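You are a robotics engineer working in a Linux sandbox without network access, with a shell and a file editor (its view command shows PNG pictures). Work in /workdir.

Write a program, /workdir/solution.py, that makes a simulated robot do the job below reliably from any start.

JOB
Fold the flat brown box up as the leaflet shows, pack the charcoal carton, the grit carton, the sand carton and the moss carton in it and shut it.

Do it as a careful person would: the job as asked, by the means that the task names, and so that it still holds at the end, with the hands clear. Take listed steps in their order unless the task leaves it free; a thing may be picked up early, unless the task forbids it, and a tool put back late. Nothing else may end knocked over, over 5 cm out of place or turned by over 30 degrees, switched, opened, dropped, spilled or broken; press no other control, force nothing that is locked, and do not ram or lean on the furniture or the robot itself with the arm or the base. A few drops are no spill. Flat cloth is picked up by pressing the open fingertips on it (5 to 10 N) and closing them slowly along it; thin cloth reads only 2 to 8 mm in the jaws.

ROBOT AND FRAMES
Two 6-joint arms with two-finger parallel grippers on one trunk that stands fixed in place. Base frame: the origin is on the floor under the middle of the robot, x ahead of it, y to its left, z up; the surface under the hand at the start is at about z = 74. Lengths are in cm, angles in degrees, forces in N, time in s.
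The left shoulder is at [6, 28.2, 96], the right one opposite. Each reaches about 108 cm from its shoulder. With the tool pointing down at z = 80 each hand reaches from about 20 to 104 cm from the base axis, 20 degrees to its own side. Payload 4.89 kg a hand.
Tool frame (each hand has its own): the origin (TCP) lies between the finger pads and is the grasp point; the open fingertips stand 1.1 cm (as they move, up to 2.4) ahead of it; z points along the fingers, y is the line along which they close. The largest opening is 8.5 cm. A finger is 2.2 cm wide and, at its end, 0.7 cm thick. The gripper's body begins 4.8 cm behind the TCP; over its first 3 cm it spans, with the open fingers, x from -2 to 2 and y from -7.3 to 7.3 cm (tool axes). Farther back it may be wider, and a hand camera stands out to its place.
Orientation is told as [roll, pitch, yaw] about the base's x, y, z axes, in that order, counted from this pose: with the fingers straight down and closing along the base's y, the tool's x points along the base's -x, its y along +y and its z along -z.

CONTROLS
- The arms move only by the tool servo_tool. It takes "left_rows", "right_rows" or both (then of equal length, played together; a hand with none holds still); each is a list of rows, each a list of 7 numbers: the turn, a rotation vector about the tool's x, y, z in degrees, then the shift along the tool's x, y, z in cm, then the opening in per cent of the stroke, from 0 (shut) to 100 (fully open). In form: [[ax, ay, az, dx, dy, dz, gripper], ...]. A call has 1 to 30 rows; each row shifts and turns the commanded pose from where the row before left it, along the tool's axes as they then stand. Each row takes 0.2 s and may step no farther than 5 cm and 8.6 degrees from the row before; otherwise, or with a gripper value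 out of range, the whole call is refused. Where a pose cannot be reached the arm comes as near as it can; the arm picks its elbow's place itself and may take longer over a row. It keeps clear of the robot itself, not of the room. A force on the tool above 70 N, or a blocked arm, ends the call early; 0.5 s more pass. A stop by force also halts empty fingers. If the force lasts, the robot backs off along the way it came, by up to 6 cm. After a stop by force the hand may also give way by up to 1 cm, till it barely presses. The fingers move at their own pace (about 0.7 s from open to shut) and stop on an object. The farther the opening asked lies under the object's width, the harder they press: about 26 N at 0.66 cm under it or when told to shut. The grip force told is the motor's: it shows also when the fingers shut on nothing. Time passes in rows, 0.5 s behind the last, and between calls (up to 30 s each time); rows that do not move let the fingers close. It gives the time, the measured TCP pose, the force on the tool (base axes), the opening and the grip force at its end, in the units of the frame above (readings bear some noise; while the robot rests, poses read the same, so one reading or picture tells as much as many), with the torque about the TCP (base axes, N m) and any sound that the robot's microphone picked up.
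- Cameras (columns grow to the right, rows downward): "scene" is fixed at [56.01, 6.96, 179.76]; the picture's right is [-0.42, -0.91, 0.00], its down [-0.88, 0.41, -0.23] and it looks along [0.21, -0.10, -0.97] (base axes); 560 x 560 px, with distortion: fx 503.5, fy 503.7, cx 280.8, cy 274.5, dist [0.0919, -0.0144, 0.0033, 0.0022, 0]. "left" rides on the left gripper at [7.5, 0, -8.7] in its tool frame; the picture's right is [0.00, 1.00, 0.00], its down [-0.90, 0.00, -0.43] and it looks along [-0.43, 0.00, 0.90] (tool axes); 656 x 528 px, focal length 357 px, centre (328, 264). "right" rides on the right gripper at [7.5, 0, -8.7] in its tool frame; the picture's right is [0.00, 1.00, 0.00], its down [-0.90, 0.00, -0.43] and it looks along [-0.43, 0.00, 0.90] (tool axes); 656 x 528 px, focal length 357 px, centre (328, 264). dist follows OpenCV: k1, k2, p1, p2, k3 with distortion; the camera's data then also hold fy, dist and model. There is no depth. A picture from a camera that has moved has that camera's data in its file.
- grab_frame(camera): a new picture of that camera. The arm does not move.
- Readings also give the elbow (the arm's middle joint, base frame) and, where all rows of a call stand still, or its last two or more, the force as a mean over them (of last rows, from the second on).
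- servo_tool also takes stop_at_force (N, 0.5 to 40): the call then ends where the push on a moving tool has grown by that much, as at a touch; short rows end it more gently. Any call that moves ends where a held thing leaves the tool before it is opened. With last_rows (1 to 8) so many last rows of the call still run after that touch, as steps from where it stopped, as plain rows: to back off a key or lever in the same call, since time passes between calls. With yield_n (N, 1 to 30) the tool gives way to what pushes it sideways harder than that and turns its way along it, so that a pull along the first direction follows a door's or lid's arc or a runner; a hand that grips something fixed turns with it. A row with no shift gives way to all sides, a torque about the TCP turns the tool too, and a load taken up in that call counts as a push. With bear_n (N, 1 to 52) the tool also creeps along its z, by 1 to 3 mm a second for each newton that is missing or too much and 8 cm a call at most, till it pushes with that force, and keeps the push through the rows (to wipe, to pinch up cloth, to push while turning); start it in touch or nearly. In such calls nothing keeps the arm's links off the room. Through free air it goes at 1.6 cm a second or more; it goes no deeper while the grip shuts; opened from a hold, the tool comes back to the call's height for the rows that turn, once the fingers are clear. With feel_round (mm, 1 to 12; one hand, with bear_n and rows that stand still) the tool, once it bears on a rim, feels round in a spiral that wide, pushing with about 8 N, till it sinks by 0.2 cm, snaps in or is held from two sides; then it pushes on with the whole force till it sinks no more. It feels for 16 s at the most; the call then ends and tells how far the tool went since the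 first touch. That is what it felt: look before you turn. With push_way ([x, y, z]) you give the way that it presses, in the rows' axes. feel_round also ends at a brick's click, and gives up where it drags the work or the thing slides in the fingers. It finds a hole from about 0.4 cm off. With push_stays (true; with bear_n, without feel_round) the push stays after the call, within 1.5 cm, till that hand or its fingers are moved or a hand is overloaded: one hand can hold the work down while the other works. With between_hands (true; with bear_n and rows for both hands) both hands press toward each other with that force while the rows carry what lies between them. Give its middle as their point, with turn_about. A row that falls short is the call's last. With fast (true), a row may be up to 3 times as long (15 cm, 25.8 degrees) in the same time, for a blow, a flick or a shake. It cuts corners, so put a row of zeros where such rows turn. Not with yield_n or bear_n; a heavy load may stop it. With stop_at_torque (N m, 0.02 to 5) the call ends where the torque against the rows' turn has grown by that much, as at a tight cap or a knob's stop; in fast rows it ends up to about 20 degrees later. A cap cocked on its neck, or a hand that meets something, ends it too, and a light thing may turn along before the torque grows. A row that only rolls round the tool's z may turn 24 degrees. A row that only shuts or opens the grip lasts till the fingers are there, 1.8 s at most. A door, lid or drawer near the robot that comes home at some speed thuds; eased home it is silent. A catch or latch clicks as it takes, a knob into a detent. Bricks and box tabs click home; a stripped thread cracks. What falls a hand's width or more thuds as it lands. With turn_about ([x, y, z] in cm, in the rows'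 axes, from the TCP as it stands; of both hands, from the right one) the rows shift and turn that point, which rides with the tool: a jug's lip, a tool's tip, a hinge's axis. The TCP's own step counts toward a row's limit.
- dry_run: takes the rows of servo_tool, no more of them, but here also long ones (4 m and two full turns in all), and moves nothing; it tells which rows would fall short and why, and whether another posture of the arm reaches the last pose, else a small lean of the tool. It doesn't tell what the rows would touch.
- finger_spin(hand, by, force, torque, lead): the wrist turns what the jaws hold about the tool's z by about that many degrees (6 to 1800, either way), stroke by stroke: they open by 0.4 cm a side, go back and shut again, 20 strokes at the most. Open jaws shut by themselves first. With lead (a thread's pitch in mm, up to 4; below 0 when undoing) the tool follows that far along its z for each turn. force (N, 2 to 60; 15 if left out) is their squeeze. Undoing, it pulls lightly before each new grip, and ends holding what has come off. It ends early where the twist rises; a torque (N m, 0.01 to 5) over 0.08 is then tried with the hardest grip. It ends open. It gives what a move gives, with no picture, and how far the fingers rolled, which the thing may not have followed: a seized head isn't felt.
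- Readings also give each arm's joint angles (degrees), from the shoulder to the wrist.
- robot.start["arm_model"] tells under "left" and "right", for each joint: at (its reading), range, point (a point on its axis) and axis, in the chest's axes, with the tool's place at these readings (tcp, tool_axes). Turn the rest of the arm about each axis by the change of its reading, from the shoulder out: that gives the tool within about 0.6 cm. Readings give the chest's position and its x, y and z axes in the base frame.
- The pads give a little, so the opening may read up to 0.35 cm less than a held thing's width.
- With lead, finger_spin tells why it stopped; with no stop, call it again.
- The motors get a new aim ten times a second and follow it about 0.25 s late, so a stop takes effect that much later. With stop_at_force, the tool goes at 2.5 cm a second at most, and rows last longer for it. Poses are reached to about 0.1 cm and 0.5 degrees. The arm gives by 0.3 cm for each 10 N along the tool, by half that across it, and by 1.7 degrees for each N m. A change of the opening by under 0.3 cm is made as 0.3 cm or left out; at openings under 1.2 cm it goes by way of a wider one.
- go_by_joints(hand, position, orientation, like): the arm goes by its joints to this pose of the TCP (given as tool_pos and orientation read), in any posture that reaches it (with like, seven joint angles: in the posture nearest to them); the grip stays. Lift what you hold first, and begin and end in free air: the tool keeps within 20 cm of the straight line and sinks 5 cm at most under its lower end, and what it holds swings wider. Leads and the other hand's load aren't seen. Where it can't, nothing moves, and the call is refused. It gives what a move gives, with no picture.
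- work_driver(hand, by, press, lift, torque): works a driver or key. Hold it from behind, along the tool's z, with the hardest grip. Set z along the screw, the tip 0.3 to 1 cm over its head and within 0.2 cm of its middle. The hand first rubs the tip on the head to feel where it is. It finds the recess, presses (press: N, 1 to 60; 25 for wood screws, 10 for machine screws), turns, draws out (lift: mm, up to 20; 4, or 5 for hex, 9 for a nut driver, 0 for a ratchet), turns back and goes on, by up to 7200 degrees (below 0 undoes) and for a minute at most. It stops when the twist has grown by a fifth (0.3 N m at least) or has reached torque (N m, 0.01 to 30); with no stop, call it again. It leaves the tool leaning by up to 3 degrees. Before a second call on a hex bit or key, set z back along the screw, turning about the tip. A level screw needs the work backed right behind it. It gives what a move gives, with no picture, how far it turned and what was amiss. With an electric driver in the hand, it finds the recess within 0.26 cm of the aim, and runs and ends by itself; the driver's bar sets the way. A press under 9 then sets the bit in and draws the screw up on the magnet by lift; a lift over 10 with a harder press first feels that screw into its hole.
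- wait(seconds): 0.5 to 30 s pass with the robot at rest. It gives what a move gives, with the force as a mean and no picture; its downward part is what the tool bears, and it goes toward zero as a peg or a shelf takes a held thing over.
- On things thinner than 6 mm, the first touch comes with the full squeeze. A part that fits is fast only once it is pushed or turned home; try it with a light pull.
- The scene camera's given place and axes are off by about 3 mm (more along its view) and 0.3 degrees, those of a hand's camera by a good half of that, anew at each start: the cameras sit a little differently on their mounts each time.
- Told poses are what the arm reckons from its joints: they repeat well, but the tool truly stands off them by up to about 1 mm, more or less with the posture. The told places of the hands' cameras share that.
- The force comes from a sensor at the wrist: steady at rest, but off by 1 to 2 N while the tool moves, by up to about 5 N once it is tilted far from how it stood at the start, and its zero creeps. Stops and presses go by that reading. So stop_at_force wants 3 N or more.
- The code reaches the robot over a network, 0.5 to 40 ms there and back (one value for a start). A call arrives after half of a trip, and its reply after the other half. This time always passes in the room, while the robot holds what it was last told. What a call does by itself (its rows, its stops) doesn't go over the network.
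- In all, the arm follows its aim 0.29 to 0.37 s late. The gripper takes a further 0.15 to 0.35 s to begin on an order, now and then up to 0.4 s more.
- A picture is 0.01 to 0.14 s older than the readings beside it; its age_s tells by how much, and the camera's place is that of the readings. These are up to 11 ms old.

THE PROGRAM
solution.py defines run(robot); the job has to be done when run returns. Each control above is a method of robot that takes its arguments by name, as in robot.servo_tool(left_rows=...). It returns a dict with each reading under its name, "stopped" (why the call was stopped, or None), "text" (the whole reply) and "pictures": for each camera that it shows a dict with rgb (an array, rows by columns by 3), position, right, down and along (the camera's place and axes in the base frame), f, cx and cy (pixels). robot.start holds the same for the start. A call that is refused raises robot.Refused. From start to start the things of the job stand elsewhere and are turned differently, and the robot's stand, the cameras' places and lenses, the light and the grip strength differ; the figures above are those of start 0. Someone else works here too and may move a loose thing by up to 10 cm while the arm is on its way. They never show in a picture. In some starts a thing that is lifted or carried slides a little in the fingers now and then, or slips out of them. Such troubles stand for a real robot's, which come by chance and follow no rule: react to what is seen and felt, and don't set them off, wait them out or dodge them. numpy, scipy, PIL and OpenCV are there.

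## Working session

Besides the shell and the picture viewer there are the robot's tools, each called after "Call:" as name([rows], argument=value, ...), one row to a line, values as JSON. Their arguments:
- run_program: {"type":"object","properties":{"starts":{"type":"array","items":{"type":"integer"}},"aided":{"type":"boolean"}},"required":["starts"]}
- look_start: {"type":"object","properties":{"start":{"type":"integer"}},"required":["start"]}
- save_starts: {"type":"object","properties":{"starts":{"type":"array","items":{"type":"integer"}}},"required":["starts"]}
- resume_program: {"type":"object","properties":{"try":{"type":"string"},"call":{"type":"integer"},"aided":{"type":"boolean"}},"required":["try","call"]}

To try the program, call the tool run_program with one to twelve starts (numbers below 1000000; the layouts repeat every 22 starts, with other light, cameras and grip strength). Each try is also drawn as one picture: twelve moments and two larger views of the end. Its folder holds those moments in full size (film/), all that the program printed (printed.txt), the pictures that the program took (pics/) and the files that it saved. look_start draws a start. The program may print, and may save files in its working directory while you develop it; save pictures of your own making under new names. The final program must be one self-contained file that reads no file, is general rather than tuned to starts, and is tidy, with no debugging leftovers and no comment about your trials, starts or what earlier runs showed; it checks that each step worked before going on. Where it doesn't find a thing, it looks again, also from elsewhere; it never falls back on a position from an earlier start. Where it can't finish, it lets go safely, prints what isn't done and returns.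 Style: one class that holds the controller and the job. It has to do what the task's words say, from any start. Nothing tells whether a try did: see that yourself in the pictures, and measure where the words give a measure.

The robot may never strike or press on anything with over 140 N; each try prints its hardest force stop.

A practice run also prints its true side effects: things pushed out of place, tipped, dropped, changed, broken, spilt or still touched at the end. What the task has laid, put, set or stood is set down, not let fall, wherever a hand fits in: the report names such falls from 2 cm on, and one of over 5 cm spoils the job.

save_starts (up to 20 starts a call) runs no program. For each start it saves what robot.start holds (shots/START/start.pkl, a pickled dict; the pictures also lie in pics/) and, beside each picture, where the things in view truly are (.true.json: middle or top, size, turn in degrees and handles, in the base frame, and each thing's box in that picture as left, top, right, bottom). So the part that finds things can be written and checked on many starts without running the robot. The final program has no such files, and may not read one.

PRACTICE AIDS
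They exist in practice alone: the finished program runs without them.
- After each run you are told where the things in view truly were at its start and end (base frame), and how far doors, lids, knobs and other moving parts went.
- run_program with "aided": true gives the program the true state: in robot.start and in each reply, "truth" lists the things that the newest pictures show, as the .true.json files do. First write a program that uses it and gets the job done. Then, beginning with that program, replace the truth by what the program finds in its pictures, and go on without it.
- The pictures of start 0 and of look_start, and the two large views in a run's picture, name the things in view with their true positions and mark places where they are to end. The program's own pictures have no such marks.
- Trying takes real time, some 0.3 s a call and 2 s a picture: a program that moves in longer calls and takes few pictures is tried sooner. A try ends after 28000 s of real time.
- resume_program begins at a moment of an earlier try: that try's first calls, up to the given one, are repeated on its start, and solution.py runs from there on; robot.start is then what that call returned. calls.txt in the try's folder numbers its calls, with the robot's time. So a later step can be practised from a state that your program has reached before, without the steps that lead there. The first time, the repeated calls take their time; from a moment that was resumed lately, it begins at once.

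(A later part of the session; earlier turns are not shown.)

Call:
run_program(starts=[44,46,47,48,50,55,59,60,61,62,63,64], aided=true)

```text
start 44: the program ran to its end; ended at 460 s after 227 calls; force stops 0; side effects: none; picture: runs/070_start44/film.png
truly, at the start (base frame, cm): flat brown box middle [81.8, -15.7, 74.2], turned -174.0 degrees; charcoal carton middle [79.8, 17.4, 75.0], turned 56.0 degrees; flat brown box inside top [81.8, -15.8, 74.3], turned -174.0 degrees; grit carton middle [97.6, 10.4, 75.0], turned -100.0 degrees; sand carton middle [80.7, 7.9, 75.0], turned 39.0 degrees; moss carton middle [68.8, 11.4, 75.0], turned 173.0 degrees; finial middle [68.2, 33.4, 75.4], turned -90.0 degrees; finial middle [68.2, 38.0, 75.4], turned -90.0 degrees; finial middle [72.8, 33.4, 75.4], turned -90.0 degrees; finial middle [72.8, 38.0, 75.4], turned -90.0 degrees; corner post middle [81.8, 36.5, 81.9], turned -90.0 degrees; flat brown box right side middle [70.5, -16.8, 74.2], turned to -0.0 degrees (shut 90.0, open 0.0); flat brown box right back ear middle [71.7, -28.0, 74.2], turned to -0.0 degrees (shut 90.0, open 0.0); corner post middle [86.4, 36.5, 81.9], turned -90.0 degrees; flat brown box right front ear middle [69.4, -5.6, 74.2], turned to 0.0 degrees (shut 90.0, open 0.0); top frame middle [72.2, 52.2, 74.5], turned -90.0 degrees
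truly, at the end (base frame, cm): flat brown box middle [70.0, -8.8, 74.1], turned -180.0 degrees; flat brown box lid middle [70.0, -9.6, 79.6], turned to 91.1 degrees (shut 90.0, open 0.0); flat brown box wall top middle [70.0, -0.5, 79.5], turned to 86.5 degrees (shut 90.0, open 0.0); flat brown box right lid wing middle [61.8, -9.2, 77.6], turned to 89.8 degrees (shut 90.0, open 0.0); flat brown box right side middle [61.4, -8.9, 76.8], turned to 89.8 degrees (shut 90.0, open 0.0); flat brown box lid flap middle [70.0, -1.3, 77.6], turned to 88.5 degrees (shut 90.0, open 0.0); flat brown box back wall middle [70.1, -17.6, 76.8], turned to 87.5 degrees (shut 90.0, open 0.0); flat brown box right back ear middle [64.3, -17.2, 76.8], turned to 89.5 degrees (shut 90.0, open 0.0); flat brown box left lid wing middle [78.2, -9.1, 77.6], turned to 91.1 degrees (shut 90.0, open 0.0); flat brown box inner wall middle [70.0, -0.9, 76.9], turned to 92.7 degrees (shut 90.0, open 0.0); flat brown box front wall middle [70.0, -0.1, 76.8], turned to 89.5 degrees (shut 90.0, open 0.0); flat brown box right front ear middle [64.3, -0.5, 76.8], turned to 89.6 degrees (shut 90.0, open 0.0); flat brown box left side middle [78.7, -8.8, 76.8], turned to 89.5 degrees (shut 90.0, open 0.0)
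truly, parts that move: flat brown box right side turns from 90 (shut) to 0 (open) degrees: -0 at the start, -0.3 to 161.3 on the way, 89.8 at the end; flat brown box right back ear turns from 90 (shut) to 0 (open) degrees: -0 at the start, -78.9 to 166.3 on the way, 89.5 at the end; flat brown box right front ear turns from 90 (shut) to 0 (open) degrees: 0 at the start, -44.1 to 163.5 on the way, 89.6 at the end; flat brown box right lid wing turns from 90 (shut) to 0 (open) degrees: -0 at the start, -0 to 167.2 on the way, 89.8 at the end; flat brown box lid turns from 90 (shut) to 0 (open) degrees: 0.1 at the start, -2 to 91.7 on the way, 91.1 at the end; flat brown box inner wall turns from 90 (shut) to 0 (open) degrees: 0 at the start, 0 to 108.7 on the way, 92.7 at the end; flat brown box back wall turns from 90 (shut) to 0 (open) degrees: -0.1 at the start, -0.2 to 90.8 on the way, 87.5 at the end; flat brown box wall top turns from 90 (shut) to 0 (open) degrees: -0 at the start, -0 to 97.5 on the way, 86.5 at the end
The box is folded, packed and shut.

start 46: the program ran to its end; ended at 519 s after 254 calls; force stops 0; side effects: none; picture: runs/070_start46/film.png
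truly, at the start (base frame, cm): flat brown box middle [75.2, -25.1, 74.1], turned 150.0 degrees; charcoal carton middle [87.4, 7.6, 75.0], turned 84.0 degrees; flat brown box inside top [75.2, -25.3, 74.3], turned 150.0 degrees; grit carton middle [66.8, 1.7, 75.0], turned 25.0 degrees; sand carton middle [98.0, -3.0, 75.0], turned -178.0 degrees; moss carton middle [97.1, 10.0, 75.0], turned -1.0 degrees; corner post middle [81.8, 26.5, 81.9], turned -90.0 degrees; finial middle [72.8, 23.4, 75.4], turned -90.0 degrees; finial middle [68.2, 23.4, 75.4], turned -90.0 degrees; corner post middle [86.4, 26.5, 81.9], turned -90.0 degrees; finial middle [72.8, 28.0, 75.4], turned -90.0 degrees; finial middle [68.2, 28.0, 75.4], turned -90.0 degrees; flat brown box right lid wing middle [55.2, -39.5, 74.1], turned to 0.0 degrees (shut 90.0, open 0.0); flat brown box lid middle [64.2, -44.3, 74.1], turned to -0.0 degrees (shut 90.0, open 0.0); flat brown box right back ear middle [59.8, -29.3, 74.1], turned to 0.0 degrees (shut 90.0, open 0.0); flat brown box back wall middle [69.6, -34.9, 74.1], turned to -0.0 degrees (shut 90.0, open 0.0)
truly, at the end (base frame, cm): flat brown box middle [69.8, -13.2, 74.1], turned -178.0 degrees; flat brown box lid middle [69.8, -13.9, 79.7], turned to 90.7 degrees (shut 90.0, open 0.0); flat brown box wall top middle [69.4, -4.9, 79.5], turned to 86.1 degrees (shut 90.0, open 0.0); flat brown box right lid wing middle [61.6, -13.9, 77.7], turned to 89.7 degrees (shut 90.0, open 0.0); flat brown box right side middle [61.1, -13.6, 76.8], turned to 90.3 degrees (shut 90.0, open 0.0); flat brown box lid flap middle [69.4, -5.7, 77.8], turned to 88.8 degrees (shut 90.0, open 0.0); flat brown box back wall middle [70.1, -22.0, 76.8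], turned to 87.5 degrees (shut 90.0, open 0.0); flat brown box right back ear middle [64.4, -21.8, 76.8], turned to 89.5 degrees (shut 90.0, open 0.0); flat brown box left lid wing middle [77.9, -13.2, 77.7], turned to 91.9 degrees (shut 90.0, open 0.0); flat brown box inner wall middle [69.4, -5.3, 76.9], turned to 93.1 degrees (shut 90.0, open 0.0); flat brown box front wall middle [69.4, -4.5, 76.8], turned to 89.5 degrees (shut 90.0, open 0.0); flat brown box right front ear middle [63.7, -5.1, 76.8], turned to 89.6 degrees (shut 90.0, open 0.0); flat brown box left side middle [78.4, -12.8, 76.8], turned to 90.2 degrees (shut 90.0, open 0.0); finial middle [72.8, 23.4, 75.4], turned -90.0 degrees
truly, parts that move: flat brown box right lid wing turns from 90 (shut) to 0 (open) degrees: 0 at the start, 0 to 167 on the way, 89.7 at the end; flat brown box lid turns from 90 (shut) to 0 (open) degrees: -0 at the start, -1.9 to 91.2 on the way, 90.7 at the end; flat brown box right back ear turns from 90 (shut) to 0 (open) degrees: 0 at the start, -78.8 to 164.5 on the way, 89.5 at the end; flat brown box back wall turns from 90 (shut) to 0 (open) degrees: -0 at the start, -0.2 to 90.6 on the way, 87.5 at the end; flat brown box left back ear turns from 90 (shut) to 0 (open) degrees: 0 at the start, -78.9 to 168.4 on the way, 89.3 at the end; flat brown box left side turns from 90 (shut) to 0 (open) degrees: -0 at the start, -0 to 161.3 on the way, 90.2 at the end; flat brown box left lid wing turns from 90 (shut) to 0 (open) degrees: 0 at the start, 0 to 170.5 on the way, 91.9 at the end; flat brown box right front ear turns from 90 (shut) to 0 (open) degrees: -0 at the start, -78.8 to 165.6 on the way, 89.6 at the end
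The box is folded, packed and shut.

start 47: the program ran to its end; ended at 491 s after 240 calls; force stops 0; side effects: none; picture: runs/070_start47/film.png
truly, at the start (base frame, cm): flat brown box middle [81.4, -26.2, 74.2], turned 167.0 degrees; charcoal carton middle [81.9, 3.0, 75.0], turned 33.0 degrees; flat brown box inside top [81.4, -26.4, 74.3], turned 167.0 degrees; grit carton middle [77.8, 25.5, 75.0], turned -109.0 degrees; sand carton middle [86.7, 18.2, 75.0], turned -117.0 degrees; moss carton middle [69.3, 4.1, 75.0], turned 73.0 degrees; flat brown box right side middle [70.4, -23.6, 74.2], turned to -0.0 degrees (shut 90.0, open 0.0); flat brown box right back ear middle [67.8, -34.6, 74.2], turned to -0.0 degrees (shut 90.0, open 0.0); finial middle [68.2, 33.4, 75.4], turned -90.0 degrees; finial middle [72.8, 33.4, 75.4], turned -90.0 degrees; flat brown box right front ear middle [73.0, -12.7, 74.2], turned to 0.0 degrees (shut 90.0, open 0.0); finial middle [68.2, 38.0, 75.4], turned -90.0 degrees; corner post middle [81.8, 36.5, 81.9], turned -90.0 degrees; flat brown box right lid wing middle [66.2, -45.7, 74.1], turned to -0.0 degrees (shut 90.0, open 0.0); finial middle [72.8, 38.0, 75.4], turned -90.0 degrees; flat brown box back wall middle [78.8, -37.2, 74.2], turned to -0.1 degrees (shut 90.0, open 0.0)
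truly, at the end (base frame, cm): flat brown box middle [69.3, -13.5, 74.1], turned -176.0 degrees; flat brown box lid middle [69.3, -14.2, 79.7], turned to 90.7 degrees (shut 90.0, open 0.0); flat brown box wall top middle [68.7, -5.2, 79.5], turned to 86.9 degrees (shut 90.0, open 0.0); flat brown box right lid wing middle [61.1, -14.4, 77.7], turned to 90.6 degrees (shut 90.0, open 0.0); flat brown box lid flap middle [68.8, -6.0, 77.8], turned to 88.8 degrees (shut 90.0, open 0.0); flat brown box right side middle [60.6, -14.1, 76.8], turned to 89.9 degrees (shut 90.0, open 0.0); flat brown box back wall middle [69.8, -22.3, 76.8], turned to 87.5 degrees (shut 90.0, open 0.0); flat brown box right back ear middle [64.1, -22.2, 76.8], turned to 89.5 degrees (shut 90.0, open 0.0); flat brown box left lid wing middle [77.4, -13.3, 77.7], turned to 91.4 degrees (shut 90.0, open 0.0); flat brown box inner wall middle [68.7, -5.6, 76.9], turned to 92.3 degrees (shut 90.0, open 0.0); flat brown box front wall middle [68.7, -4.8, 76.8], turned to 89.5 degrees (shut 90.0, open 0.0); flat brown box right front ear middle [63.0, -5.6, 76.8], turned to 89.6 degrees (shut 90.0, open 0.0); flat brown box left side middle [77.9, -12.9, 76.8], turned to 90.1 degrees (shut 90.0, open 0.0); leaflet middle [108.3, -13.0, 87.3], turned -81.0 degrees
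truly, parts that move: flat brown box right side turns from 90 (shut) to 0 (open) degrees: -0 at the start, -0.5 to 161.4 on the way, 89.9 at the end; flat brown box right back ear turns from 90 (shut) to 0 (open) degrees: -0 at the start, -78.9 to 164.7 on the way, 89.5 at the end; flat brown box right front ear turns from 90 (shut) to 0 (open) degrees: 0 at the start, -78.9 to 165.1 on the way, 89.6 at the end; flat brown box right lid wing turns from 90 (shut) to 0 (open) degrees: -0 at the start, -0 to 169.2 on the way, 90.6 at the end; flat brown box back wall turns from 90 (shut) to 0 (open) degrees: -0.1 at the start, -0.2 to 90.9 on the way, 87.5 at the end; flat brown box lid turns from 90 (shut) to 0 (open) degrees: 0.1 at the start, -2.1 to 91.2 on the way, 90.7 at the end; flat brown box left back ear turns from 90 (shut) to 0 (open) degrees: -0 at the start, -78.8 to 168.4 on the way, 89.5 at the end; flat brown box left lid wing turns from 90 (shut) to 0 (open) degrees: -0 at the start, -0 to 170.1 on the way, 91.4 at the end
The box is folded, packed and shut.

start 48: the program ran to its end; ended at 496 s after 246 calls; force stops 0; side effects: none; picture: runs/070_start48/film.png
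truly, at the start (base frame, cm): flat brown box middle [82.4, -21.9, 74.2], turned -160.0 degrees; charcoal carton middle [79.7, 8.8, 75.0], turned -121.0 degrees; flat brown box inside top [82.5, -22.0, 74.3], turned -160.0 degrees; grit carton middle [90.8, 4.3, 75.0], turned -106.0 degrees; sand carton middle [90.4, 20.4, 75.0], turned -145.0 degrees; moss carton middle [99.8, 6.5, 75.0], turned 72.0 degrees; flat brown box right side middle [71.8, -25.7, 74.2], turned to -0.0 degrees (shut 90.0, open 0.0); flat brown box right front ear middle [68.0, -15.1, 74.2], turned to 0.0 degrees (shut 90.0, open 0.0); flat brown box right back ear middle [75.6, -36.3, 74.2], turned to -0.0 degrees (shut 90.0, open 0.0); finial middle [73.2, 28.4, 75.4], turned -90.0 degrees; finial middle [73.2, 33.0, 75.4], turned -90.0 degrees; flat brown box front wall middle [78.6, -11.2, 74.2], turned to 0.0 degrees (shut 90.0, open 0.0); flat brown box back wall middle [86.2, -32.6, 74.2], turned to -0.1 degrees (shut 90.0, open 0.0); finial middle [77.8, 28.4, 75.4], turned -90.0 degrees; flat brown box wall top middle [77.6, -8.4, 74.2], turned to -0.0 degrees (shut 90.0, open 0.0); flat brown box right lid wing middle [80.3, -46.5, 74.1], turned to -0.0 degrees (shut 90.0, open 0.0)
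truly, at the end (base frame, cm): flat brown box middle [74.9, -8.4, 74.1], turned 180.0 degrees; flat brown box lid middle [74.9, -9.1, 79.8], turned to 90.1 degrees (shut 90.0, open 0.0); flat brown box right lid wing middle [66.6, -8.7, 77.7], turned to 88.4 degrees (shut 90.0, open 0.0); flat brown box wall top middle [74.9, 0.0, 79.5], turned to 86.9 degrees (shut 90.0, open 0.0); flat brown box lid flap middle [74.9, -0.9, 77.9], turned to 89.2 degrees (shut 90.0, open 0.0); flat brown box right side middle [66.2, -8.4, 76.8], turned to 89.9 degrees (shut 90.0, open 0.0); flat brown box back wall middle [74.9, -17.2, 76.8], turned to 87.4 degrees (shut 90.0, open 0.0); flat brown box right back ear middle [69.1, -16.7, 76.8], turned to 89.5 degrees (shut 90.0, open 0.0); flat brown box left lid wing middle [83.1, -8.7, 77.7], turned to 90.5 degrees (shut 90.0, open 0.0); flat brown box inner wall middle [74.9, -0.4, 76.9], turned to 92.3 degrees (shut 90.0, open 0.0); flat brown box front wall middle [74.9, 0.3, 76.8], turned to 89.5 degrees (shut 90.0, open 0.0); flat brown box right front ear middle [69.2, 0.0, 76.8], turned to 89.6 degrees (shut 90.0, open 0.0); flat brown box left side middle [83.5, -8.4, 76.8], turned to 90.1 degrees (shut 90.0, open 0.0); finial middle [73.2, 28.4, 75.4], turned -90.0 degrees; finial middle [77.8, 28.4, 75.4], turned -90.0 degrees
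truly, parts that move: flat brown box right side turns from 90 (shut) to 0 (open) degrees: -0 at the start, -0.2 to 161 on the way, 89.9 at the end; flat brown box right front ear turns from 90 (shut) to 0 (open) degrees: 0 at the start, -78.4 to 164.7 on the way, 89.6 at the end; flat brown box right back ear turns from 90 (shut) to 0 (open) degrees: -0 at the start, -78.3 to 166.3 on the way, 89.5 at the end; flat brown box front wall turns from 90 (shut) to 0 (open) degrees: 0 at the start, -0.1 to 90.5 on the way, 89.5 at the end; flat brown box back wall turns from 90 (shut) to 0 (open) degrees: -0.1 at the start, -0.2 to 90.8 on the way, 87.4 at the end; flat brown box wall top turns from 90 (shut) to 0 (open) degrees: -0 at the start, -0 to 97.8 on the way, 86.9 at the end; flat brown box right lid wing turns from 90 (shut) to 0 (open) degrees: -0 at the start, -0.2 to 165.1 on the way, 88.4 at the end; flat brown box inner wall turns from 90 (shut) to 0 (open) degrees: 0 at the start, -0.6 to 108.9 on the way, 92.3 at the end
The box is folded, packed and shut.

start 50: the program ran to its end; ended at 471 s after 221 calls; force stops 0; side effects: none; picture: runs/070_start50/film.png
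truly, at the start (base frame, cm): flat brown box middle [77.9, -4.3, 74.1], turned -151.0 degrees; charcoal carton middle [78.3, 20.2, 75.0], turned -8.0 degrees; flat brown box inside top [78.0, -4.5, 74.3], turned -151.0 degrees; grit carton middle [87.6, 17.5, 75.0], turned 172.0 degrees; sand carton middle [81.6, 28.9, 75.0], turned -57.0 degrees; moss carton middle [98.3, 20.9, 75.0], turned -51.0 degrees; flat brown box right side middle [68.1, -9.8, 74.1], turned to -0.0 degrees (shut 90.0, open 0.0); flat brown box right back ear middle [73.5, -19.7, 74.1], turned to 0.0 degrees (shut 90.0, open 0.0); flat brown box right front ear middle [62.6, 0.0, 74.1], turned to -0.0 degrees (shut 90.0, open 0.0); flat brown box back wall middle [83.5, -14.2, 74.1], turned to -0.0 degrees (shut 90.0, open 0.0); flat brown box right lid wing middle [79.9, -29.0, 74.1], turned to 0.0 degrees (shut 90.0, open 0.0); finial middle [68.2, 38.4, 75.4], turned -90.0 degrees; flat brown box front wall middle [72.4, 5.6, 74.1], turned to -0.0 degrees (shut 90.0, open 0.0); finial middle [68.2, 43.0, 75.4], turned -90.0 degrees; corner post middle [81.8, 41.5, 81.9], turned -90.0 degrees; finial middle [72.8, 38.4, 75.4], turned -90.0 degrees
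truly, at the end (base frame, cm): flat brown box middle [69.5, 2.6, 74.1], turned -179.0 degrees; flat brown box lid middle [69.5, 1.9, 79.8], turned to 89.9 degrees (shut 90.0, open 0.0); flat brown box wall top middle [69.4, 11.0, 79.5], turned to 88.4 degrees (shut 90.0, open 0.0); flat brown box right lid wing middle [61.3, 2.2, 77.8], turned to 89.4 degrees (shut 90.0, open 0.0); flat brown box lid flap middle [69.4, 10.2, 78.0], turned to 89.3 degrees (shut 90.0, open 0.0); flat brown box right side middle [60.9, 2.5, 76.8], turned to 90.1 degrees (shut 90.0, open 0.0); flat brown box back wall middle [69.6, -6.1, 76.8], turned to 87.4 degrees (shut 90.0, open 0.0); flat brown box right back ear middle [63.9, -5.8, 76.8], turned to 89.5 degrees (shut 90.0, open 0.0); flat brown box left lid wing middle [77.7, 2.4, 77.8], turned to 91.3 degrees (shut 90.0, open 0.0); flat brown box inner wall middle [69.4, 10.6, 76.9], turned to 90.8 degrees (shut 90.0, open 0.0); flat brown box front wall middle [69.4, 11.3, 76.8], turned to 89.5 degrees (shut 90.0, open 0.0); flat brown box right front ear middle [63.7, 10.9, 76.8], turned to 89.6 degrees (shut 90.0, open 0.0); flat brown box left side middle [78.2, 2.8, 76.8], turned to 89.9 degrees (shut 90.0, open 0.0); finial middle [68.2, 38.4, 75.4], turned -90.0 degrees; finial middle [72.8, 38.4, 75.4], turned -90.0 degrees; leaflet middle [112.7, -17.2, 87.3], turned -74.0 degrees
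truly, parts that move: flat brown box right side turns from 90 (shut) to 0 (open) degrees: -0 at the start, -0.6 to 161.2 on the way, 90.1 at the end; flat brown box right back ear turns from 90 (shut) to 0 (open) degrees: 0 at the start, -78.8 to 163.3 on the way, 89.5 at the end; flat brown box right front ear turns from 90 (shut) to 0 (open) degrees: -0 at the start, -78.8 to 166.1 on the way, 89.6 at the end; flat brown box back wall turns from 90 (shut) to 0 (open) degrees: -0 at the start, -0.2 to 91.2 on the way, 87.4 at the end; flat brown box right lid wing turns from 90 (shut) to 0 (open) degrees: 0 at the start, 0 to 166.5 on the way, 89.4 at the end; flat brown box front wall turns from 90 (shut) to 0 (open) degrees: -0 at the start, -0.1 to 90.5 on the way, 89.5 at the end; flat brown box wall top turns from 90 (shut) to 0 (open) degrees: -0 at the start, -0 to 98.3 on the way, 88.4 at the end; flat brown box inner wall turns from 90 (shut) to 0 (open) degrees: -0 at the start, -0.6 to 109.1 on the way, 90.8 at the end
The box is folded, packed and shut.

start 55: the program ran to its end; ended at 482 s after 243 calls; force stops 0; side effects: none; picture: runs/070_start55/film.png
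truly, at the start (base frame, cm): flat brown box middle [76.6, -22.5, 74.2], turned -178.0 degrees; charcoal carton middle [70.9, 14.6, 75.0], turned -111.0 degrees; flat brown box inside top [76.6, -22.7, 74.3], turned -178.0 degrees; grit carton middle [67.0, 1.0, 75.0], turned -38.0 degrees; sand carton middle [88.3, 2.6, 75.0], turned -140.0 degrees; moss carton middle [96.5, -10.3, 75.0], turned 151.0 degrees; flat brown box right back ear middle [65.8, -34.2, 74.2], turned to -0.0 degrees (shut 90.0, open 0.0); flat brown box right side middle [65.3, -23.0, 74.2], turned to -0.0 degrees (shut 90.0, open 0.0); flat brown box back wall middle [77.1, -33.8, 74.2], turned to -0.1 degrees (shut 90.0, open 0.0); flat brown box right lid wing middle [67.3, -45.4, 74.1], turned to -0.0 degrees (shut 90.0, open 0.0); flat brown box lid middle [77.5, -44.6, 74.1], turned to 0.1 degrees (shut 90.0, open 0.0); flat brown box right front ear middle [64.8, -11.8, 74.2], turned to 0.0 degrees (shut 90.0, open 0.0); flat brown box left back ear middle [88.3, -33.3, 74.2], turned to -0.0 degrees (shut 90.0, open 0.0); flat brown box front wall middle [76.1, -11.2, 74.2], turned to 0.0 degrees (shut 90.0, open 0.0); finial middle [68.2, 23.4, 75.4], turned -90.0 degrees; flat brown box left side middle [87.9, -22.0, 74.2], turned to -0.0 degrees (shut 90.0, open 0.0)
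truly, at the end (base frame, cm): flat brown box middle [69.4, -14.0, 74.1], turned -175.0 degrees; flat brown box lid middle [69.5, -14.8, 79.7], turned to 90.7 degrees (shut 90.0, open 0.0); flat brown box wall top middle [68.7, -5.7, 79.5], turned to 87.8 degrees (shut 90.0, open 0.0); flat brown box right lid wing middle [61.2, -15.1, 77.7], turned to 88.4 degrees (shut 90.0, open 0.0); flat brown box lid flap middle [68.7, -6.5, 77.8], turned to 88.8 degrees (shut 90.0, open 0.0); flat brown box right side middle [60.8, -14.8, 76.8], turned to 90.2 degrees (shut 90.0, open 0.0); flat brown box back wall middle [70.2, -22.8, 76.8], turned to 87.5 degrees (shut 90.0, open 0.0); flat brown box right back ear middle [64.4, -22.8, 76.8], turned to 89.5 degrees (shut 90.0, open 0.0); flat brown box left lid wing middle [77.6, -13.6, 77.7], turned to 90.7 degrees (shut 90.0, open 0.0); flat brown box inner wall middle [68.7, -6.1, 76.9], turned to 91.4 degrees (shut 90.0, open 0.0); flat brown box front wall middle [68.6, -5.4, 76.8], turned to 89.5 degrees (shut 90.0, open 0.0); flat brown box right front ear middle [63.0, -6.2, 76.8], turned to 89.6 degrees (shut 90.0, open 0.0); flat brown box left side middle [78.0, -13.3, 76.8], turned to 90.3 degrees (shut 90.0, open 0.0); finial middle [68.2, 23.4, 75.4], turned -90.0 degrees; finial middle [72.8, 23.4, 75.4], turned -90.0 degrees
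truly, parts that move: flat brown box right back ear turns from 90 (shut) to 0 (open) degrees: -0 at the start, -78.8 to 164.5 on the way, 89.5 at the end; flat brown box right side turns from 90 (shut) to 0 (open) degrees: -0 at the start, -0.5 to 161.4 on the way, 90.2 at the end; flat brown box back wall turns from 90 (shut) to 0 (open) degrees: -0.1 at the start, -0.5 to 90.8 on the way, 87.5 at the end; flat brown box right lid wing turns from 90 (shut) to 0 (open) degrees: -0 at the start, -0 to 164.8 on the way, 88.4 at the end; flat brown box lid turns from 90 (shut) to 0 (open) degrees: 0.1 at the start, -2.1 to 91.1 on the way, 90.7 at the end; flat brown box right front ear turns from 90 (shut) to 0 (open) degrees: 0 at the start, -78.9 to 165.5 on the way, 89.6 at the end; flat brown box left back ear turns from 90 (shut) to 0 (open) degrees: -0 at the start, -78.9 to 167.8 on the way, 89.5 at the end; flat brown box front wall turns from 90 (shut) to 0 (open) degrees: 0 at the start, -0.1 to 90.5 on the way, 89.5 at the end
The box is folded, packed and shut.

start 59: the program ran to its end; ended at 526 s after 255 calls; force stops 0; side effects: none; picture: runs/070_start59/film.png
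truly, at the start (base frame, cm): flat brown box middle [77.3, -26.6, 74.1], turned 164.0 degrees; charcoal carton middle [72.6, 2.4, 75.0], turned 73.0 degrees; flat brown box inside top [77.2, -26.8, 74.3], turned 164.0 degrees; grit carton middle [83.2, 16.6, 75.0], turned 156.0 degrees; sand carton middle [86.4, 3.0, 75.0], turned -106.0 degrees; moss carton middle [93.0, 15.2, 75.0], turned 97.0 degrees; finial middle [68.2, 23.4, 75.4], turned -90.0 degrees; finial middle [68.2, 28.0, 75.4], turned -90.0 degrees; finial middle [72.8, 23.4, 75.4], turned -90.0 degrees; finial middle [72.8, 28.0, 75.4], turned -90.0 degrees; corner post middle [81.8, 26.5, 81.9], turned -90.0 degrees; flat brown box right side middle [66.4, -23.4, 74.1], turned to 0.0 degrees (shut 90.0, open 0.0); flat brown box right back ear middle [63.3, -34.2, 74.1], turned to 0.0 degrees (shut 90.0, open 0.0); corner post middle [86.4, 26.5, 81.9], turned -90.0 degrees; top frame middle [72.2, 42.2, 74.5], turned -90.0 degrees; flat brown box right front ear middle [69.6, -12.6, 74.1], turned to -0.0 degrees (shut 90.0, open 0.0)
truly, at the end (base frame, cm): flat brown box middle [69.9, -13.5, 74.1], turned -176.0 degrees; flat brown box lid middle [69.9, -14.2, 79.6], turned to 91.1 degrees (shut 90.0, open 0.0); flat brown box wall top middle [69.2, -5.2, 79.5], turned to 87.0 degrees (shut 90.0, open 0.0); flat brown box right lid wing middle [61.7, -14.5, 77.6], turned to 89.9 degrees (shut 90.0, open 0.0); flat brown box right side middle [61.2, -14.2, 76.8], turned to 90.0 degrees (shut 90.0, open 0.0); flat brown box lid flap middle [69.3, -6.0, 77.7], turned to 88.5 degrees (shut 90.0, open 0.0); flat brown box back wall middle [70.5, -22.2, 76.8], turned to 87.5 degrees (shut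 90.0, open 0.0); flat brown box right back ear middle [64.8, -22.3, 76.8], turned to 89.5 degrees (shut 90.0, open 0.0); flat brown box left lid wing middle [78.0, -13.2, 77.6], turned to 91.7 degrees (shut 90.0, open 0.0); flat brown box inner wall middle [69.3, -5.6, 76.9], turned to 92.2 degrees (shut 90.0, open 0.0); flat brown box front wall middle [69.2, -4.8, 76.8], turned to 89.5 degrees (shut 90.0, open 0.0); flat brown box right front ear middle [63.5, -5.6, 76.8], turned to 89.6 degrees (shut 90.0, open 0.0); flat brown box left side middle [78.5, -12.8, 76.8], turned to 90.3 degrees (shut 90.0, open 0.0); finial middle [68.2, 23.4, 75.4], turned -90.0 degrees; finial middle [72.8, 23.4, 75.4], turned -90.0 degrees; leaflet middle [110.6, -15.6, 87.3], turned -76.0 degrees
truly, parts that move: flat brown box right side turns from 90 (shut) to 0 (open) degrees: 0 at the start, -0.3 to 161.2 on the way, 90 at the end; flat brown box right back ear turns from 90 (shut) to 0 (open) degrees: 0 at the start, -78.9 to 166.3 on the way, 89.5 at the end; flat brown box right front ear turns from 90 (shut) to 0 (open) degrees: -0 at the start, -78.9 to 166.4 on the way, 89.6 at the end; flat brown box back wall turns from 90 (shut) to 0 (open) degrees: -0 at the start, -0.3 to 90.8 on the way, 87.5 at the end; flat brown box left back ear turns from 90 (shut) to 0 (open) degrees: 0 at the start, -78.8 to 166.9 on the way, 88.7 at the end; flat brown box lid turns from 90 (shut) to 0 (open) degrees: 0 at the start, -2.1 to 91.7 on the way, 91.1 at the end; flat brown box right lid wing turns from 90 (shut) to 0 (open) degrees: 0 at the start, 0 to 167.6 on the way, 89.9 at the end; flat brown box left lid wing turns from 90 (shut) to 0 (open) degrees: 0 at the start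, 0 to 170.5 on the way, 91.7 at the end
The box is folded, packed and shut.

start 60: the program ran to its end; ended at 480 s after 237 calls; force stops 0; side effects: none; picture: runs/070_start60/film.png
truly, at the start (base frame, cm): flat brown box middle [84.3, -21.4, 74.1], turned -164.0 degrees; charcoal carton middle [81.0, 21.8, 75.0], turned 58.0 degrees; flat brown box inside top [84.4, -21.6, 74.3], turned -164.0 degrees; grit carton middle [100.2, 4.5, 75.0], turned -124.0 degrees; sand carton middle [84.1, 13.8, 75.0], turned 9.0 degrees; moss carton middle [74.4, 10.2, 75.0], turned 6.0 degrees; flat brown box right side middle [73.4, -24.5, 74.1], turned to -0.0 degrees (shut 90.0, open 0.0); finial middle [73.2, 28.4, 75.4], turned -90.0 degrees; flat brown box right front ear middle [70.4, -13.6, 74.1], turned to -0.0 degrees (shut 90.0, open 0.0); finial middle [73.2, 33.0, 75.4], turned -90.0 degrees; finial middle [77.8, 28.4, 75.4], turned -90.0 degrees; flat brown box right back ear middle [76.4, -35.3, 74.1], turned to 0.0 degrees (shut 90.0, open 0.0); finial middle [77.8, 33.0, 75.4], turned -90.0 degrees; corner post middle [86.8, 31.5, 81.9], turned -90.0 degrees; flat brown box front wall middle [81.3, -10.5, 74.1], turned to -0.0 degrees (shut 90.0, open 0.0); flat brown box back wall middle [87.4, -32.3, 74.1], turned to -0.0 degrees (shut 90.0, open 0.0)
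truly, at the end (base frame, cm): flat brown box middle [75.0, -8.8, 74.1], turned 179.0 degrees; flat brown box lid middle [75.0, -9.5, 79.6], turned to 91.6 degrees (shut 90.0, open 0.0); flat brown box wall top middle [75.1, -0.4, 79.5], turned to 87.2 degrees (shut 90.0, open 0.0); flat brown box right lid wing middle [66.8, -9.0, 77.5], turned to 89.2 degrees (shut 90.0, open 0.0); flat brown box right side middle [66.4, -8.7, 76.8], turned to 90.0 degrees (shut 90.0, open 0.0); flat brown box lid flap middle [75.1, -1.3, 77.5], turned to 88.1 degrees (shut 90.0, open 0.0); flat brown box back wall middle [74.9, -17.5, 76.8], turned to 87.5 degrees (shut 90.0, open 0.0); flat brown box right back ear middle [69.2, -17.1, 76.8], turned to 89.5 degrees (shut 90.0, open 0.0); flat brown box left lid wing middle [83.2, -9.2, 77.5], turned to 90.9 degrees (shut 90.0, open 0.0); flat brown box inner wall middle [75.1, -0.8, 76.9], turned to 92.0 degrees (shut 90.0, open 0.0); flat brown box front wall middle [75.1, -0.1, 76.8], turned to 89.5 degrees (shut 90.0, open 0.0); flat brown box right front ear middle [69.4, -0.4, 76.8], turned to 89.6 degrees (shut 90.0, open 0.0); flat brown box left side middle [83.7, -8.9, 76.8], turned to 90.0 degrees (shut 90.0, open 0.0); leaflet middle [116.3, -30.9, 87.3], turned -76.0 degrees; finial middle [73.2, 28.4, 75.4], turned -90.0 degrees; finial middle [77.8, 28.4, 75.4], turned -90.0 degrees
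truly, parts that move: flat brown box right side turns from 90 (shut) to 0 (open) degrees: -0 at the start, -0.3 to 161.2 on the way, 90 at the end; flat brown box right front ear turns from 90 (shut) to 0 (open) degrees: -0 at the start, -44 to 165.9 on the way, 89.6 at the end; flat brown box right back ear turns from 90 (shut) to 0 (open) degrees: 0 at the start, -78.8 to 163.5 on the way, 89.5 at the end; flat brown box front wall turns from 90 (shut) to 0 (open) degrees: -0 at the start, -0 to 90.5 on the way, 89.5 at the end; flat brown box back wall turns from 90 (shut) to 0 (open) degrees: -0 at the start, -0.2 to 90.9 on the way, 87.5 at the end; flat brown box right lid wing turns from 90 (shut) to 0 (open) degrees: 0 at the start, 0 to 166.4 on the way, 89.2 at the end; flat brown box inner wall turns from 90 (shut) to 0 (open) degrees: -0 at the start, -0.6 to 109.1 on the way, 92 at the end; flat brown box lid turns from 90 (shut) to 0 (open) degrees: 0 at the start, -2 to 92 on the way, 91.6 at the end
The box is folded, packed and shut.

start 61: the program ran to its end; ended at 475 s after 226 calls; force stops 0; side effects: none; picture: runs/070_start61/film.png
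truly, at the start (base frame, cm): flat brown box middle [80.2, -7.4, 74.2], turned 174.0 degrees; charcoal carton middle [66.6, 17.3, 75.0], turned 89.0 degrees; flat brown box inside top [80.2, -7.6, 74.3], turned 174.0 degrees; grit carton middle [83.5, 19.6, 75.0], turned -45.0 degrees; sand carton middle [81.2, 35.5, 75.0], turned -126.0 degrees; moss carton middle [99.5, 21.7, 75.0], turned -151.0 degrees; flat brown box right back ear middle [67.8, -17.5, 74.2], turned to -0.0 degrees (shut 90.0, open 0.0); flat brown box right side middle [68.9, -6.3, 74.2], turned to -0.0 degrees (shut 90.0, open 0.0); flat brown box right lid wing middle [67.8, -28.8, 74.1], turned to -0.0 degrees (shut 90.0, open 0.0); finial middle [68.2, 43.4, 75.4], turned -90.0 degrees; flat brown box right front ear middle [70.1, 4.9, 74.2], turned to 0.0 degrees (shut 90.0, open 0.0); finial middle [68.2, 48.0, 75.4], turned -90.0 degrees; finial middle [72.8, 43.4, 75.4], turned -90.0 degrees; flat brown box back wall middle [79.1, -18.7, 74.2], turned to -0.1 degrees (shut 90.0, open 0.0); finial middle [72.8, 48.0, 75.4], turned -90.0 degrees; corner post middle [81.8, 46.5, 81.9], turned -90.0 degrees
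truly, at the end (base frame, cm): flat brown box middle [70.0, -0.1, 74.1], turned -180.0 degrees; flat brown box lid middle [70.1, -0.8, 79.7], turned to 90.7 degrees (shut 90.0, open 0.0); flat brown box wall top middle [70.0, 8.3, 79.5], turned to 88.7 degrees (shut 90.0, open 0.0); flat brown box right lid wing middle [61.9, -0.4, 77.7], turned to 90.3 degrees (shut 90.0, open 0.0); flat brown box lid flap middle [70.0, 7.4, 77.8], turned to 88.8 degrees (shut 90.0, open 0.0); flat brown box right side middle [61.4, -0.1, 76.8], turned to 90.0 degrees (shut 90.0, open 0.0); flat brown box back wall middle [70.1, -8.9, 76.8], turned to 87.5 degrees (shut 90.0, open 0.0); flat brown box right back ear middle [64.4, -8.4, 76.8], turned to 89.5 degrees (shut 90.0, open 0.0); flat brown box left lid wing middle [78.2, -0.4, 77.7], turned to 91.6 degrees (shut 90.0, open 0.0); flat brown box inner wall middle [70.0, 7.9, 76.9], turned to 90.5 degrees (shut 90.0, open 0.0); flat brown box front wall middle [70.0, 8.6, 76.8], turned to 89.5 degrees (shut 90.0, open 0.0); flat brown box right front ear middle [64.3, 8.2, 76.8], turned to 89.6 degrees (shut 90.0, open 0.0); flat brown box left side middle [78.7, -0.1, 76.8], turned to 89.9 degrees (shut 90.0, open 0.0)
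truly, parts that move: flat brown box right back ear turns from 90 (shut) to 0 (open) degrees: -0 at the start, -78.9 to 165.5 on the way, 89.5 at the end; flat brown box right side turns from 90 (shut) to 0 (open) degrees: -0 at the start, -0.3 to 161.3 on the way, 90 at the end; flat brown box right lid wing turns from 90 (shut) to 0 (open) degrees: -0 at the start, -0 to 168.4 on the way, 90.3 at the end; flat brown box right front ear turns from 90 (shut) to 0 (open) degrees: 0 at the start, -78.9 to 166.2 on the way, 89.6 at the end; flat brown box back wall turns from 90 (shut) to 0 (open) degrees: -0.1 at the start, -0.3 to 90.9 on the way, 87.5 at the end; flat brown box lid flap turns from 90 (shut) to 0 (open) degrees: -0 at the start, -0 to 154.3 on the way, 88.8 at the end; flat brown box lid turns from 90 (shut) to 0 (open) degrees: 0.1 at the start, -2.6 to 91.3 on the way, 90.7 at the end; flat brown box inner wall turns from 90 (shut) to 0 (open) degrees: 0 at the start, 0 to 108.8 on the way, 90.5 at the end
The box is folded, packed and shut.

start 62: the program ran to its end; ended at 487 s after 232 calls; force stops 0; side effects: none; picture: runs/070_start62/film.png
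truly, at the start (base frame, cm): flat brown box middle [76.5, -12.6, 74.2], turned -164.0 degrees; charcoal carton middle [69.4, 27.1, 75.0], turned 163.0 degrees; flat brown box inside top [76.6, -12.8, 74.3], turned -164.0 degrees; grit carton middle [75.4, 13.1, 75.0], turned 120.0 degrees; sand carton middle [95.3, 8.2, 75.0], turned -163.0 degrees; moss carton middle [102.7, 16.0, 75.0], turned -178.0 degrees; flat brown box right back ear middle [68.7, -26.5, 74.2], turned to -0.0 degrees (shut 90.0, open 0.0); flat brown box right side middle [65.6, -15.6, 74.2], turned to -0.0 degrees (shut 90.0, open 0.0); flat brown box back wall middle [79.6, -23.5, 74.2], turned to -0.1 degrees (shut 90.0, open 0.0); flat brown box right lid wing middle [72.7, -37.0, 74.1], turned to -0.0 degrees (shut 90.0, open 0.0); flat brown box lid middle [82.5, -33.9, 74.1], turned to 0.1 degrees (shut 90.0, open 0.0); flat brown box right front ear middle [62.6, -4.8, 74.2], turned to 0.0 degrees (shut 90.0, open 0.0); flat brown box left back ear middle [90.4, -20.4, 74.2], turned to -0.0 degrees (shut 90.0, open 0.0); flat brown box lid flap middle [85.2, -43.9, 74.1], turned to -0.0 degrees (shut 90.0, open 0.0); flat brown box left lid wing middle [92.4, -31.5, 74.1], turned to -0.0 degrees (shut 90.0, open 0.0); flat brown box front wall middle [73.5, -1.7, 74.2], turned to 0.0 degrees (shut 90.0, open 0.0)
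truly, at the end (base frame, cm): flat brown box middle [70.3, -5.8, 74.1], turned -180.0 degrees; flat brown box lid middle [70.3, -6.5, 79.9], turned to 89.4 degrees (shut 90.0, open 0.0); flat brown box right lid wing middle [62.1, -6.1, 77.9], turned to 89.9 degrees (shut 90.0, open 0.0); flat brown box wall top middle [70.3, 2.6, 79.5], turned to 87.7 degrees (shut 90.0, open 0.0); flat brown box lid flap middle [70.3, 1.7, 78.2], turned to 89.7 degrees (shut 90.0, open 0.0); flat brown box right side middle [61.6, -5.8, 76.8], turned to 89.7 degrees (shut 90.0, open 0.0); flat brown box back wall middle [70.3, -14.6, 76.8], turned to 87.4 degrees (shut 90.0, open 0.0); flat brown box right back ear middle [64.6, -14.2, 76.8], turned to 89.5 degrees (shut 90.0, open 0.0); flat brown box left lid wing middle [78.5, -6.1, 77.9], turned to 91.2 degrees (shut 90.0, open 0.0); flat brown box inner wall middle [70.3, 2.2, 76.9], turned to 91.5 degrees (shut 90.0, open 0.0); flat brown box front wall middle [70.3, 2.9, 76.8], turned to 89.5 degrees (shut 90.0, open 0.0); flat brown box right front ear middle [64.6, 2.5, 76.8], turned to 89.6 degrees (shut 90.0, open 0.0); flat brown box left side middle [79.0, -5.8, 76.8], turned to 89.8 degrees (shut 90.0, open 0.0); finial middle [68.2, 33.4, 75.4], turned -90.0 degrees
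truly, parts that move: flat brown box right back ear turns from 90 (shut) to 0 (open) degrees: -0 at the start, -78.8 to 166.1 on the way, 89.5 at the end; flat brown box right side turns from 90 (shut) to 0 (open) degrees: -0 at the start, -0.5 to 161.3 on the way, 89.7 at the end; flat brown box back wall turns from 90 (shut) to 0 (open) degrees: -0.1 at the start, -0.3 to 91.2 on the way, 87.4 at the end; flat brown box right lid wing turns from 90 (shut) to 0 (open) degrees: -0 at the start, -0.2 to 166.9 on the way, 89.9 at the end; flat brown box lid turns from 90 (shut) to 0 (open) degrees: 0.1 at the start, -2.2 to 90.1 on the way, 89.4 at the end; flat brown box right front ear turns from 90 (shut) to 0 (open) degrees: 0 at the start, -44 to 166.1 on the way, 89.6 at the end; flat brown box left back ear turns from 90 (shut) to 0 (open) degrees: -0 at the start, -78.6 to 167.4 on the way, 88.9 at the end; flat brown box lid flap turns from 90 (shut) to 0 (open) degrees: -0 at the start, -0 to 153.3 on the way, 89.7 at the end
The box is folded, packed and shut.

start 63: the program ran to its end; ended at 516 s after 248 calls; force stops 0; side effects: none; picture: runs/070_start63/film.png
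truly, at the start (base frame, cm): flat brown box middle [84.6, -5.8, 74.2], turned 158.0 degrees; charcoal carton middle [64.1, 4.2, 75.0], turned 83.0 degrees; flat brown box inside top [84.6, -6.0, 74.3], turned 158.0 degrees; grit carton middle [76.2, 22.7, 75.0], turned -15.0 degrees; sand carton middle [93.7, 24.8, 75.0], turned 40.0 degrees; moss carton middle [66.7, 25.7, 75.0], turned -156.0 degrees; finial middle [68.2, 43.4, 75.4], turned -90.0 degrees; corner post middle [81.8, 46.5, 81.9], turned -90.0 degrees; finial middle [72.8, 43.4, 75.4], turned -90.0 degrees; finial middle [68.2, 48.0, 75.4], turned -90.0 degrees; finial middle [72.8, 48.0, 75.4], turned -90.0 degrees; corner post middle [86.4, 46.5, 81.9], turned -90.0 degrees; corner post middle [91.0, 46.5, 81.9], turned -90.0 degrees; top frame middle [72.2, 62.2, 74.5], turned -90.0 degrees; post holder middle [88.7, 46.5, 75.1], turned -90.0 degrees; corner post middle [95.6, 46.5, 81.9], turned -90.0 degrees
truly, at the end (base frame, cm): flat brown box middle [69.5, 1.2, 74.1], turned -180.0 degrees; flat brown box lid middle [69.5, 0.5, 79.6], turned to 91.1 degrees (shut 90.0, open 0.0); flat brown box wall top middle [69.4, 9.6, 79.5], turned to 88.7 degrees (shut 90.0, open 0.0); flat brown box right lid wing middle [61.3, 0.8, 77.6], turned to 90.0 degrees (shut 90.0, open 0.0); flat brown box right side middle [60.8, 1.2, 76.8], turned to 89.6 degrees (shut 90.0, open 0.0); flat brown box lid flap middle [69.5, 8.7, 77.6], turned to 88.5 degrees (shut 90.0, open 0.0); flat brown box back wall middle [69.6, -7.6, 76.8], turned to 87.5 degrees (shut 90.0, open 0.0); flat brown box right back ear middle [63.8, -7.2, 76.8], turned to 89.5 degrees (shut 90.0, open 0.0); flat brown box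 left lid wing middle [77.6, 0.9, 77.6], turned to 91.5 degrees (shut 90.0, open 0.0); flat brown box inner wall middle [69.4, 9.2, 76.9], turned to 90.5 degrees (shut 90.0, open 0.0); flat brown box front wall middle [69.4, 9.9, 76.8], turned to 89.5 degrees (shut 90.0, open 0.0); flat brown box right front ear middle [63.7, 9.5, 76.8], turned to 89.6 degrees (shut 90.0, open 0.0); flat brown box left side middle [78.1, 1.3, 76.8], turned to 90.1 degrees (shut 90.0, open 0.0)
truly, parts that move: flat brown box lid flap turns from 90 (shut) to 0 (open) degrees: -0 at the start, -0 to 153.8 on the way, 88.5 at the end; flat brown box right front ear turns from 90 (shut) to 0 (open) degrees: 0 at the start, -78.1 to 165.7 on the way, 89.6 at the end; flat brown box lid turns from 90 (shut) to 0 (open) degrees: 0.1 at the start, -3.1 to 91.5 on the way, 91.1 at the end; flat brown box right side turns from 90 (shut) to 0 (open) degrees: -0 at the start, -0.4 to 160.9 on the way, 89.6 at the end; flat brown box left lid wing turns from 90 (shut) to 0 (open) degrees: -0 at the start, -0 to 169.9 on the way, 91.5 at the end; flat brown box right lid wing turns from 90 (shut) to 0 (open) degrees: -0 at the start, -0.1 to 168.1 on the way, 90 at the end; flat brown box front wall turns from 90 (shut) to 0 (open) degrees: 0 at the start, 0 to 90.5 on the way, 89.5 at the end; flat brown box wall top turns from 90 (shut) to 0 (open) degrees: -0 at the start, -0 to 98.3 on the way, 88.7 at the end
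The box is folded, packed and shut.

start 64: the program ran to its end; ended at 533 s after 271 calls; force stops 0; side effects: none; picture: runs/070_start64/film.png
truly, at the start (base frame, cm): flat brown box middle [75.9, -31.0, 74.2], turned -177.0 degrees; charcoal carton middle [63.8, -2.9, 75.0], turned -47.0 degrees; flat brown box inside top [75.9, -31.1, 74.3], turned -177.0 degrees; grit carton middle [82.0, 2.2, 75.0], turned 167.0 degrees; sand carton middle [72.8, 3.0, 75.0], turned 132.0 degrees; moss carton middle [91.8, 7.9, 75.0], turned -104.0 degrees; finial middle [68.2, 23.4, 75.4], turned -90.0 degrees; finial middle [68.2, 28.0, 75.4], turned -90.0 degrees; finial middle [72.8, 23.4, 75.4], turned -90.0 degrees; flat brown box right back ear middle [65.2, -42.8, 74.2], turned to -0.0 degrees (shut 90.0, open 0.0); flat brown box right lid wing middle [66.9, -54.0, 74.1], turned to -0.0 degrees (shut 90.0, open 0.0); flat brown box back wall middle [76.5, -42.3, 74.2], turned to -0.1 degrees (shut 90.0, open 0.0); flat brown box right side middle [64.6, -31.6, 74.2], turned to -0.0 degrees (shut 90.0, open 0.0); corner post middle [81.8, 26.5, 81.9], turned -90.0 degrees; flat brown box lid middle [77.1, -53.1, 74.1], turned to 0.1 degrees (shut 90.0, open 0.0); corner post middle [86.4, 26.5, 81.9], turned -90.0 degrees
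truly, at the end (base frame, cm): flat brown box middle [70.2, -13.6, 74.1], turned -177.0 degrees; flat brown box lid middle [70.3, -14.3, 79.7], turned to 90.8 degrees (shut 90.0, open 0.0); flat brown box wall top middle [69.7, -5.3, 79.5], turned to 86.3 degrees (shut 90.0, open 0.0); flat brown box right lid wing middle [62.0, -14.4, 77.6], turned to 89.7 degrees (shut 90.0, open 0.0); flat brown box lid flap middle [69.8, -6.1, 77.7], turned to 88.7 degrees (shut 90.0, open 0.0); flat brown box right side middle [61.6, -14.1, 76.8], turned to 89.8 degrees (shut 90.0, open 0.0); flat brown box back wall middle [70.7, -22.4, 76.8], turned to 87.5 degrees (shut 90.0, open 0.0); flat brown box right back ear middle [65.0, -22.3, 76.8], turned to 89.5 degrees (shut 90.0, open 0.0); flat brown box left lid wing middle [78.4, -13.4, 77.6], turned to 91.2 degrees (shut 90.0, open 0.0); flat brown box inner wall middle [69.7, -5.7, 76.9], turned to 92.9 degrees (shut 90.0, open 0.0); flat brown box front wall middle [69.7, -4.9, 76.8], turned to 89.5 degrees (shut 90.0, open 0.0); flat brown box right front ear middle [64.0, -5.6, 76.8], turned to 89.6 degrees (shut 90.0, open 0.0); flat brown box left side middle [78.9, -13.1, 76.8], turned to 89.8 degrees (shut 90.0, open 0.0); finial middle [68.2, 23.4, 75.4], turned -90.0 degrees; finial middle [72.8, 23.4, 75.4], turned -90.0 degrees
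truly, parts that move: flat brown box right back ear turns from 90 (shut) to 0 (open) degrees: -0 at the start, -78.9 to 165.6 on the way, 89.5 at the end; flat brown box right lid wing turns from 90 (shut) to 0 (open) degrees: -0 at the start, -0 to 167.9 on the way, 89.7 at the end; flat brown box back wall turns from 90 (shut) to 0 (open) degrees: -0.1 at the start, -0.2 to 90.6 on the way, 87.5 at the end; flat brown box right side turns from 90 (shut) to 0 (open) degrees: -0 at the start, -0.2 to 161.3 on the way, 89.8 at the end; flat brown box lid turns from 90 (shut) to 0 (open) degrees: 0.1 at the start, -2.1 to 91.3 on the way, 90.8 at the end; flat brown box left side turns from 90 (shut) to 0 (open) degrees: -0 at the start, -0 to 161.3 on the way, 89.8 at the end; flat brown box left back ear turns from 90 (shut) to 0 (open) degrees: -0 at the start, -78.9 to 166.8 on the way, 89.5 at the end; flat brown box inner wall turns from 90 (shut) to 0 (open) degrees: 0 at the start, -0.7 to 109.6 on the way, 92.9 at the end
The box is folded, packed and shut.
```

```bash
cd /workdir/runs; for d in 070_*; do echo "$d cf=$(grep -c 'CARTONS False' $d/log.txt) bf=$(grep -c 'BOX False' $d/log.txt) left=$(grep 'held thing' $d/log.txt | sed -E 's/.*>([a-z_]+):[0-9]+ [lr] .*/\1/' | tr '\n' ,) thud=$(grep -c thud $d/log.txt) picks=$(grep -c 'pick:67[0-9]' $d/log.txt) stands=$(grep STANDS $d/log.txt | awk '{print $NF}' | sort -n | head -1) lid=$(grep LID $d/log.txt | awk '{print $2,$3}') short=$(grep -c -E 'short|leant' $d/log.txt)"; done
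```

```text
070_start44 cf=0 bf=2 left=roll_front_wall, thud=0 picks=5 stands=0.6 lid=0.5 0.94 short=0
070_start46 cf=0 bf=1 left=roll_front_wall,roll_front_wall,carry, thud=0 picks=6 stands=0.56 lid=1.0 0.97 short=0
070_start47 cf=0 bf=1 left= thud=0 picks=5 stands=0.62 lid=1.0 0.91 short=0
070_start48 cf=0 bf=2 left= thud=0 picks=6 stands=0.6 lid=2.5 0.95 short=0
070_start50 cf=0 bf=2 left= thud=0 picks=4 stands=0.56 lid=2.0 0.94 short=0
070_start55 cf=2 bf=1 left= thud=0 picks=5 stands=0.56 lid=1.5 0.97 short=0
070_start59 cf=1 bf=1 left= thud=0 picks=6 stands=0.61 lid=1.5 0.97 short=0
070_start60 cf=0 bf=2 left= thud=0 picks=5 stands=0.61 lid=0.5 0.96 short=0
070_start61 cf=0 bf=2 left=carry, thud=0 picks=5 stands=0.61 lid=2.0 0.93 short=0
070_start62 cf=0 bf=2 left= thud=0 picks=5 stands=0.57 lid=3.0 0.97 short=0
070_start63 cf=0 bf=2 left=roll_front_wall, thud=0 picks=5 stands=0.59 lid=1.5 0.8 short=0
070_start64 cf=0 bf=1 left= thud=0 picks=8 stands=0.63 lid=1.5 0.97 short=2
```

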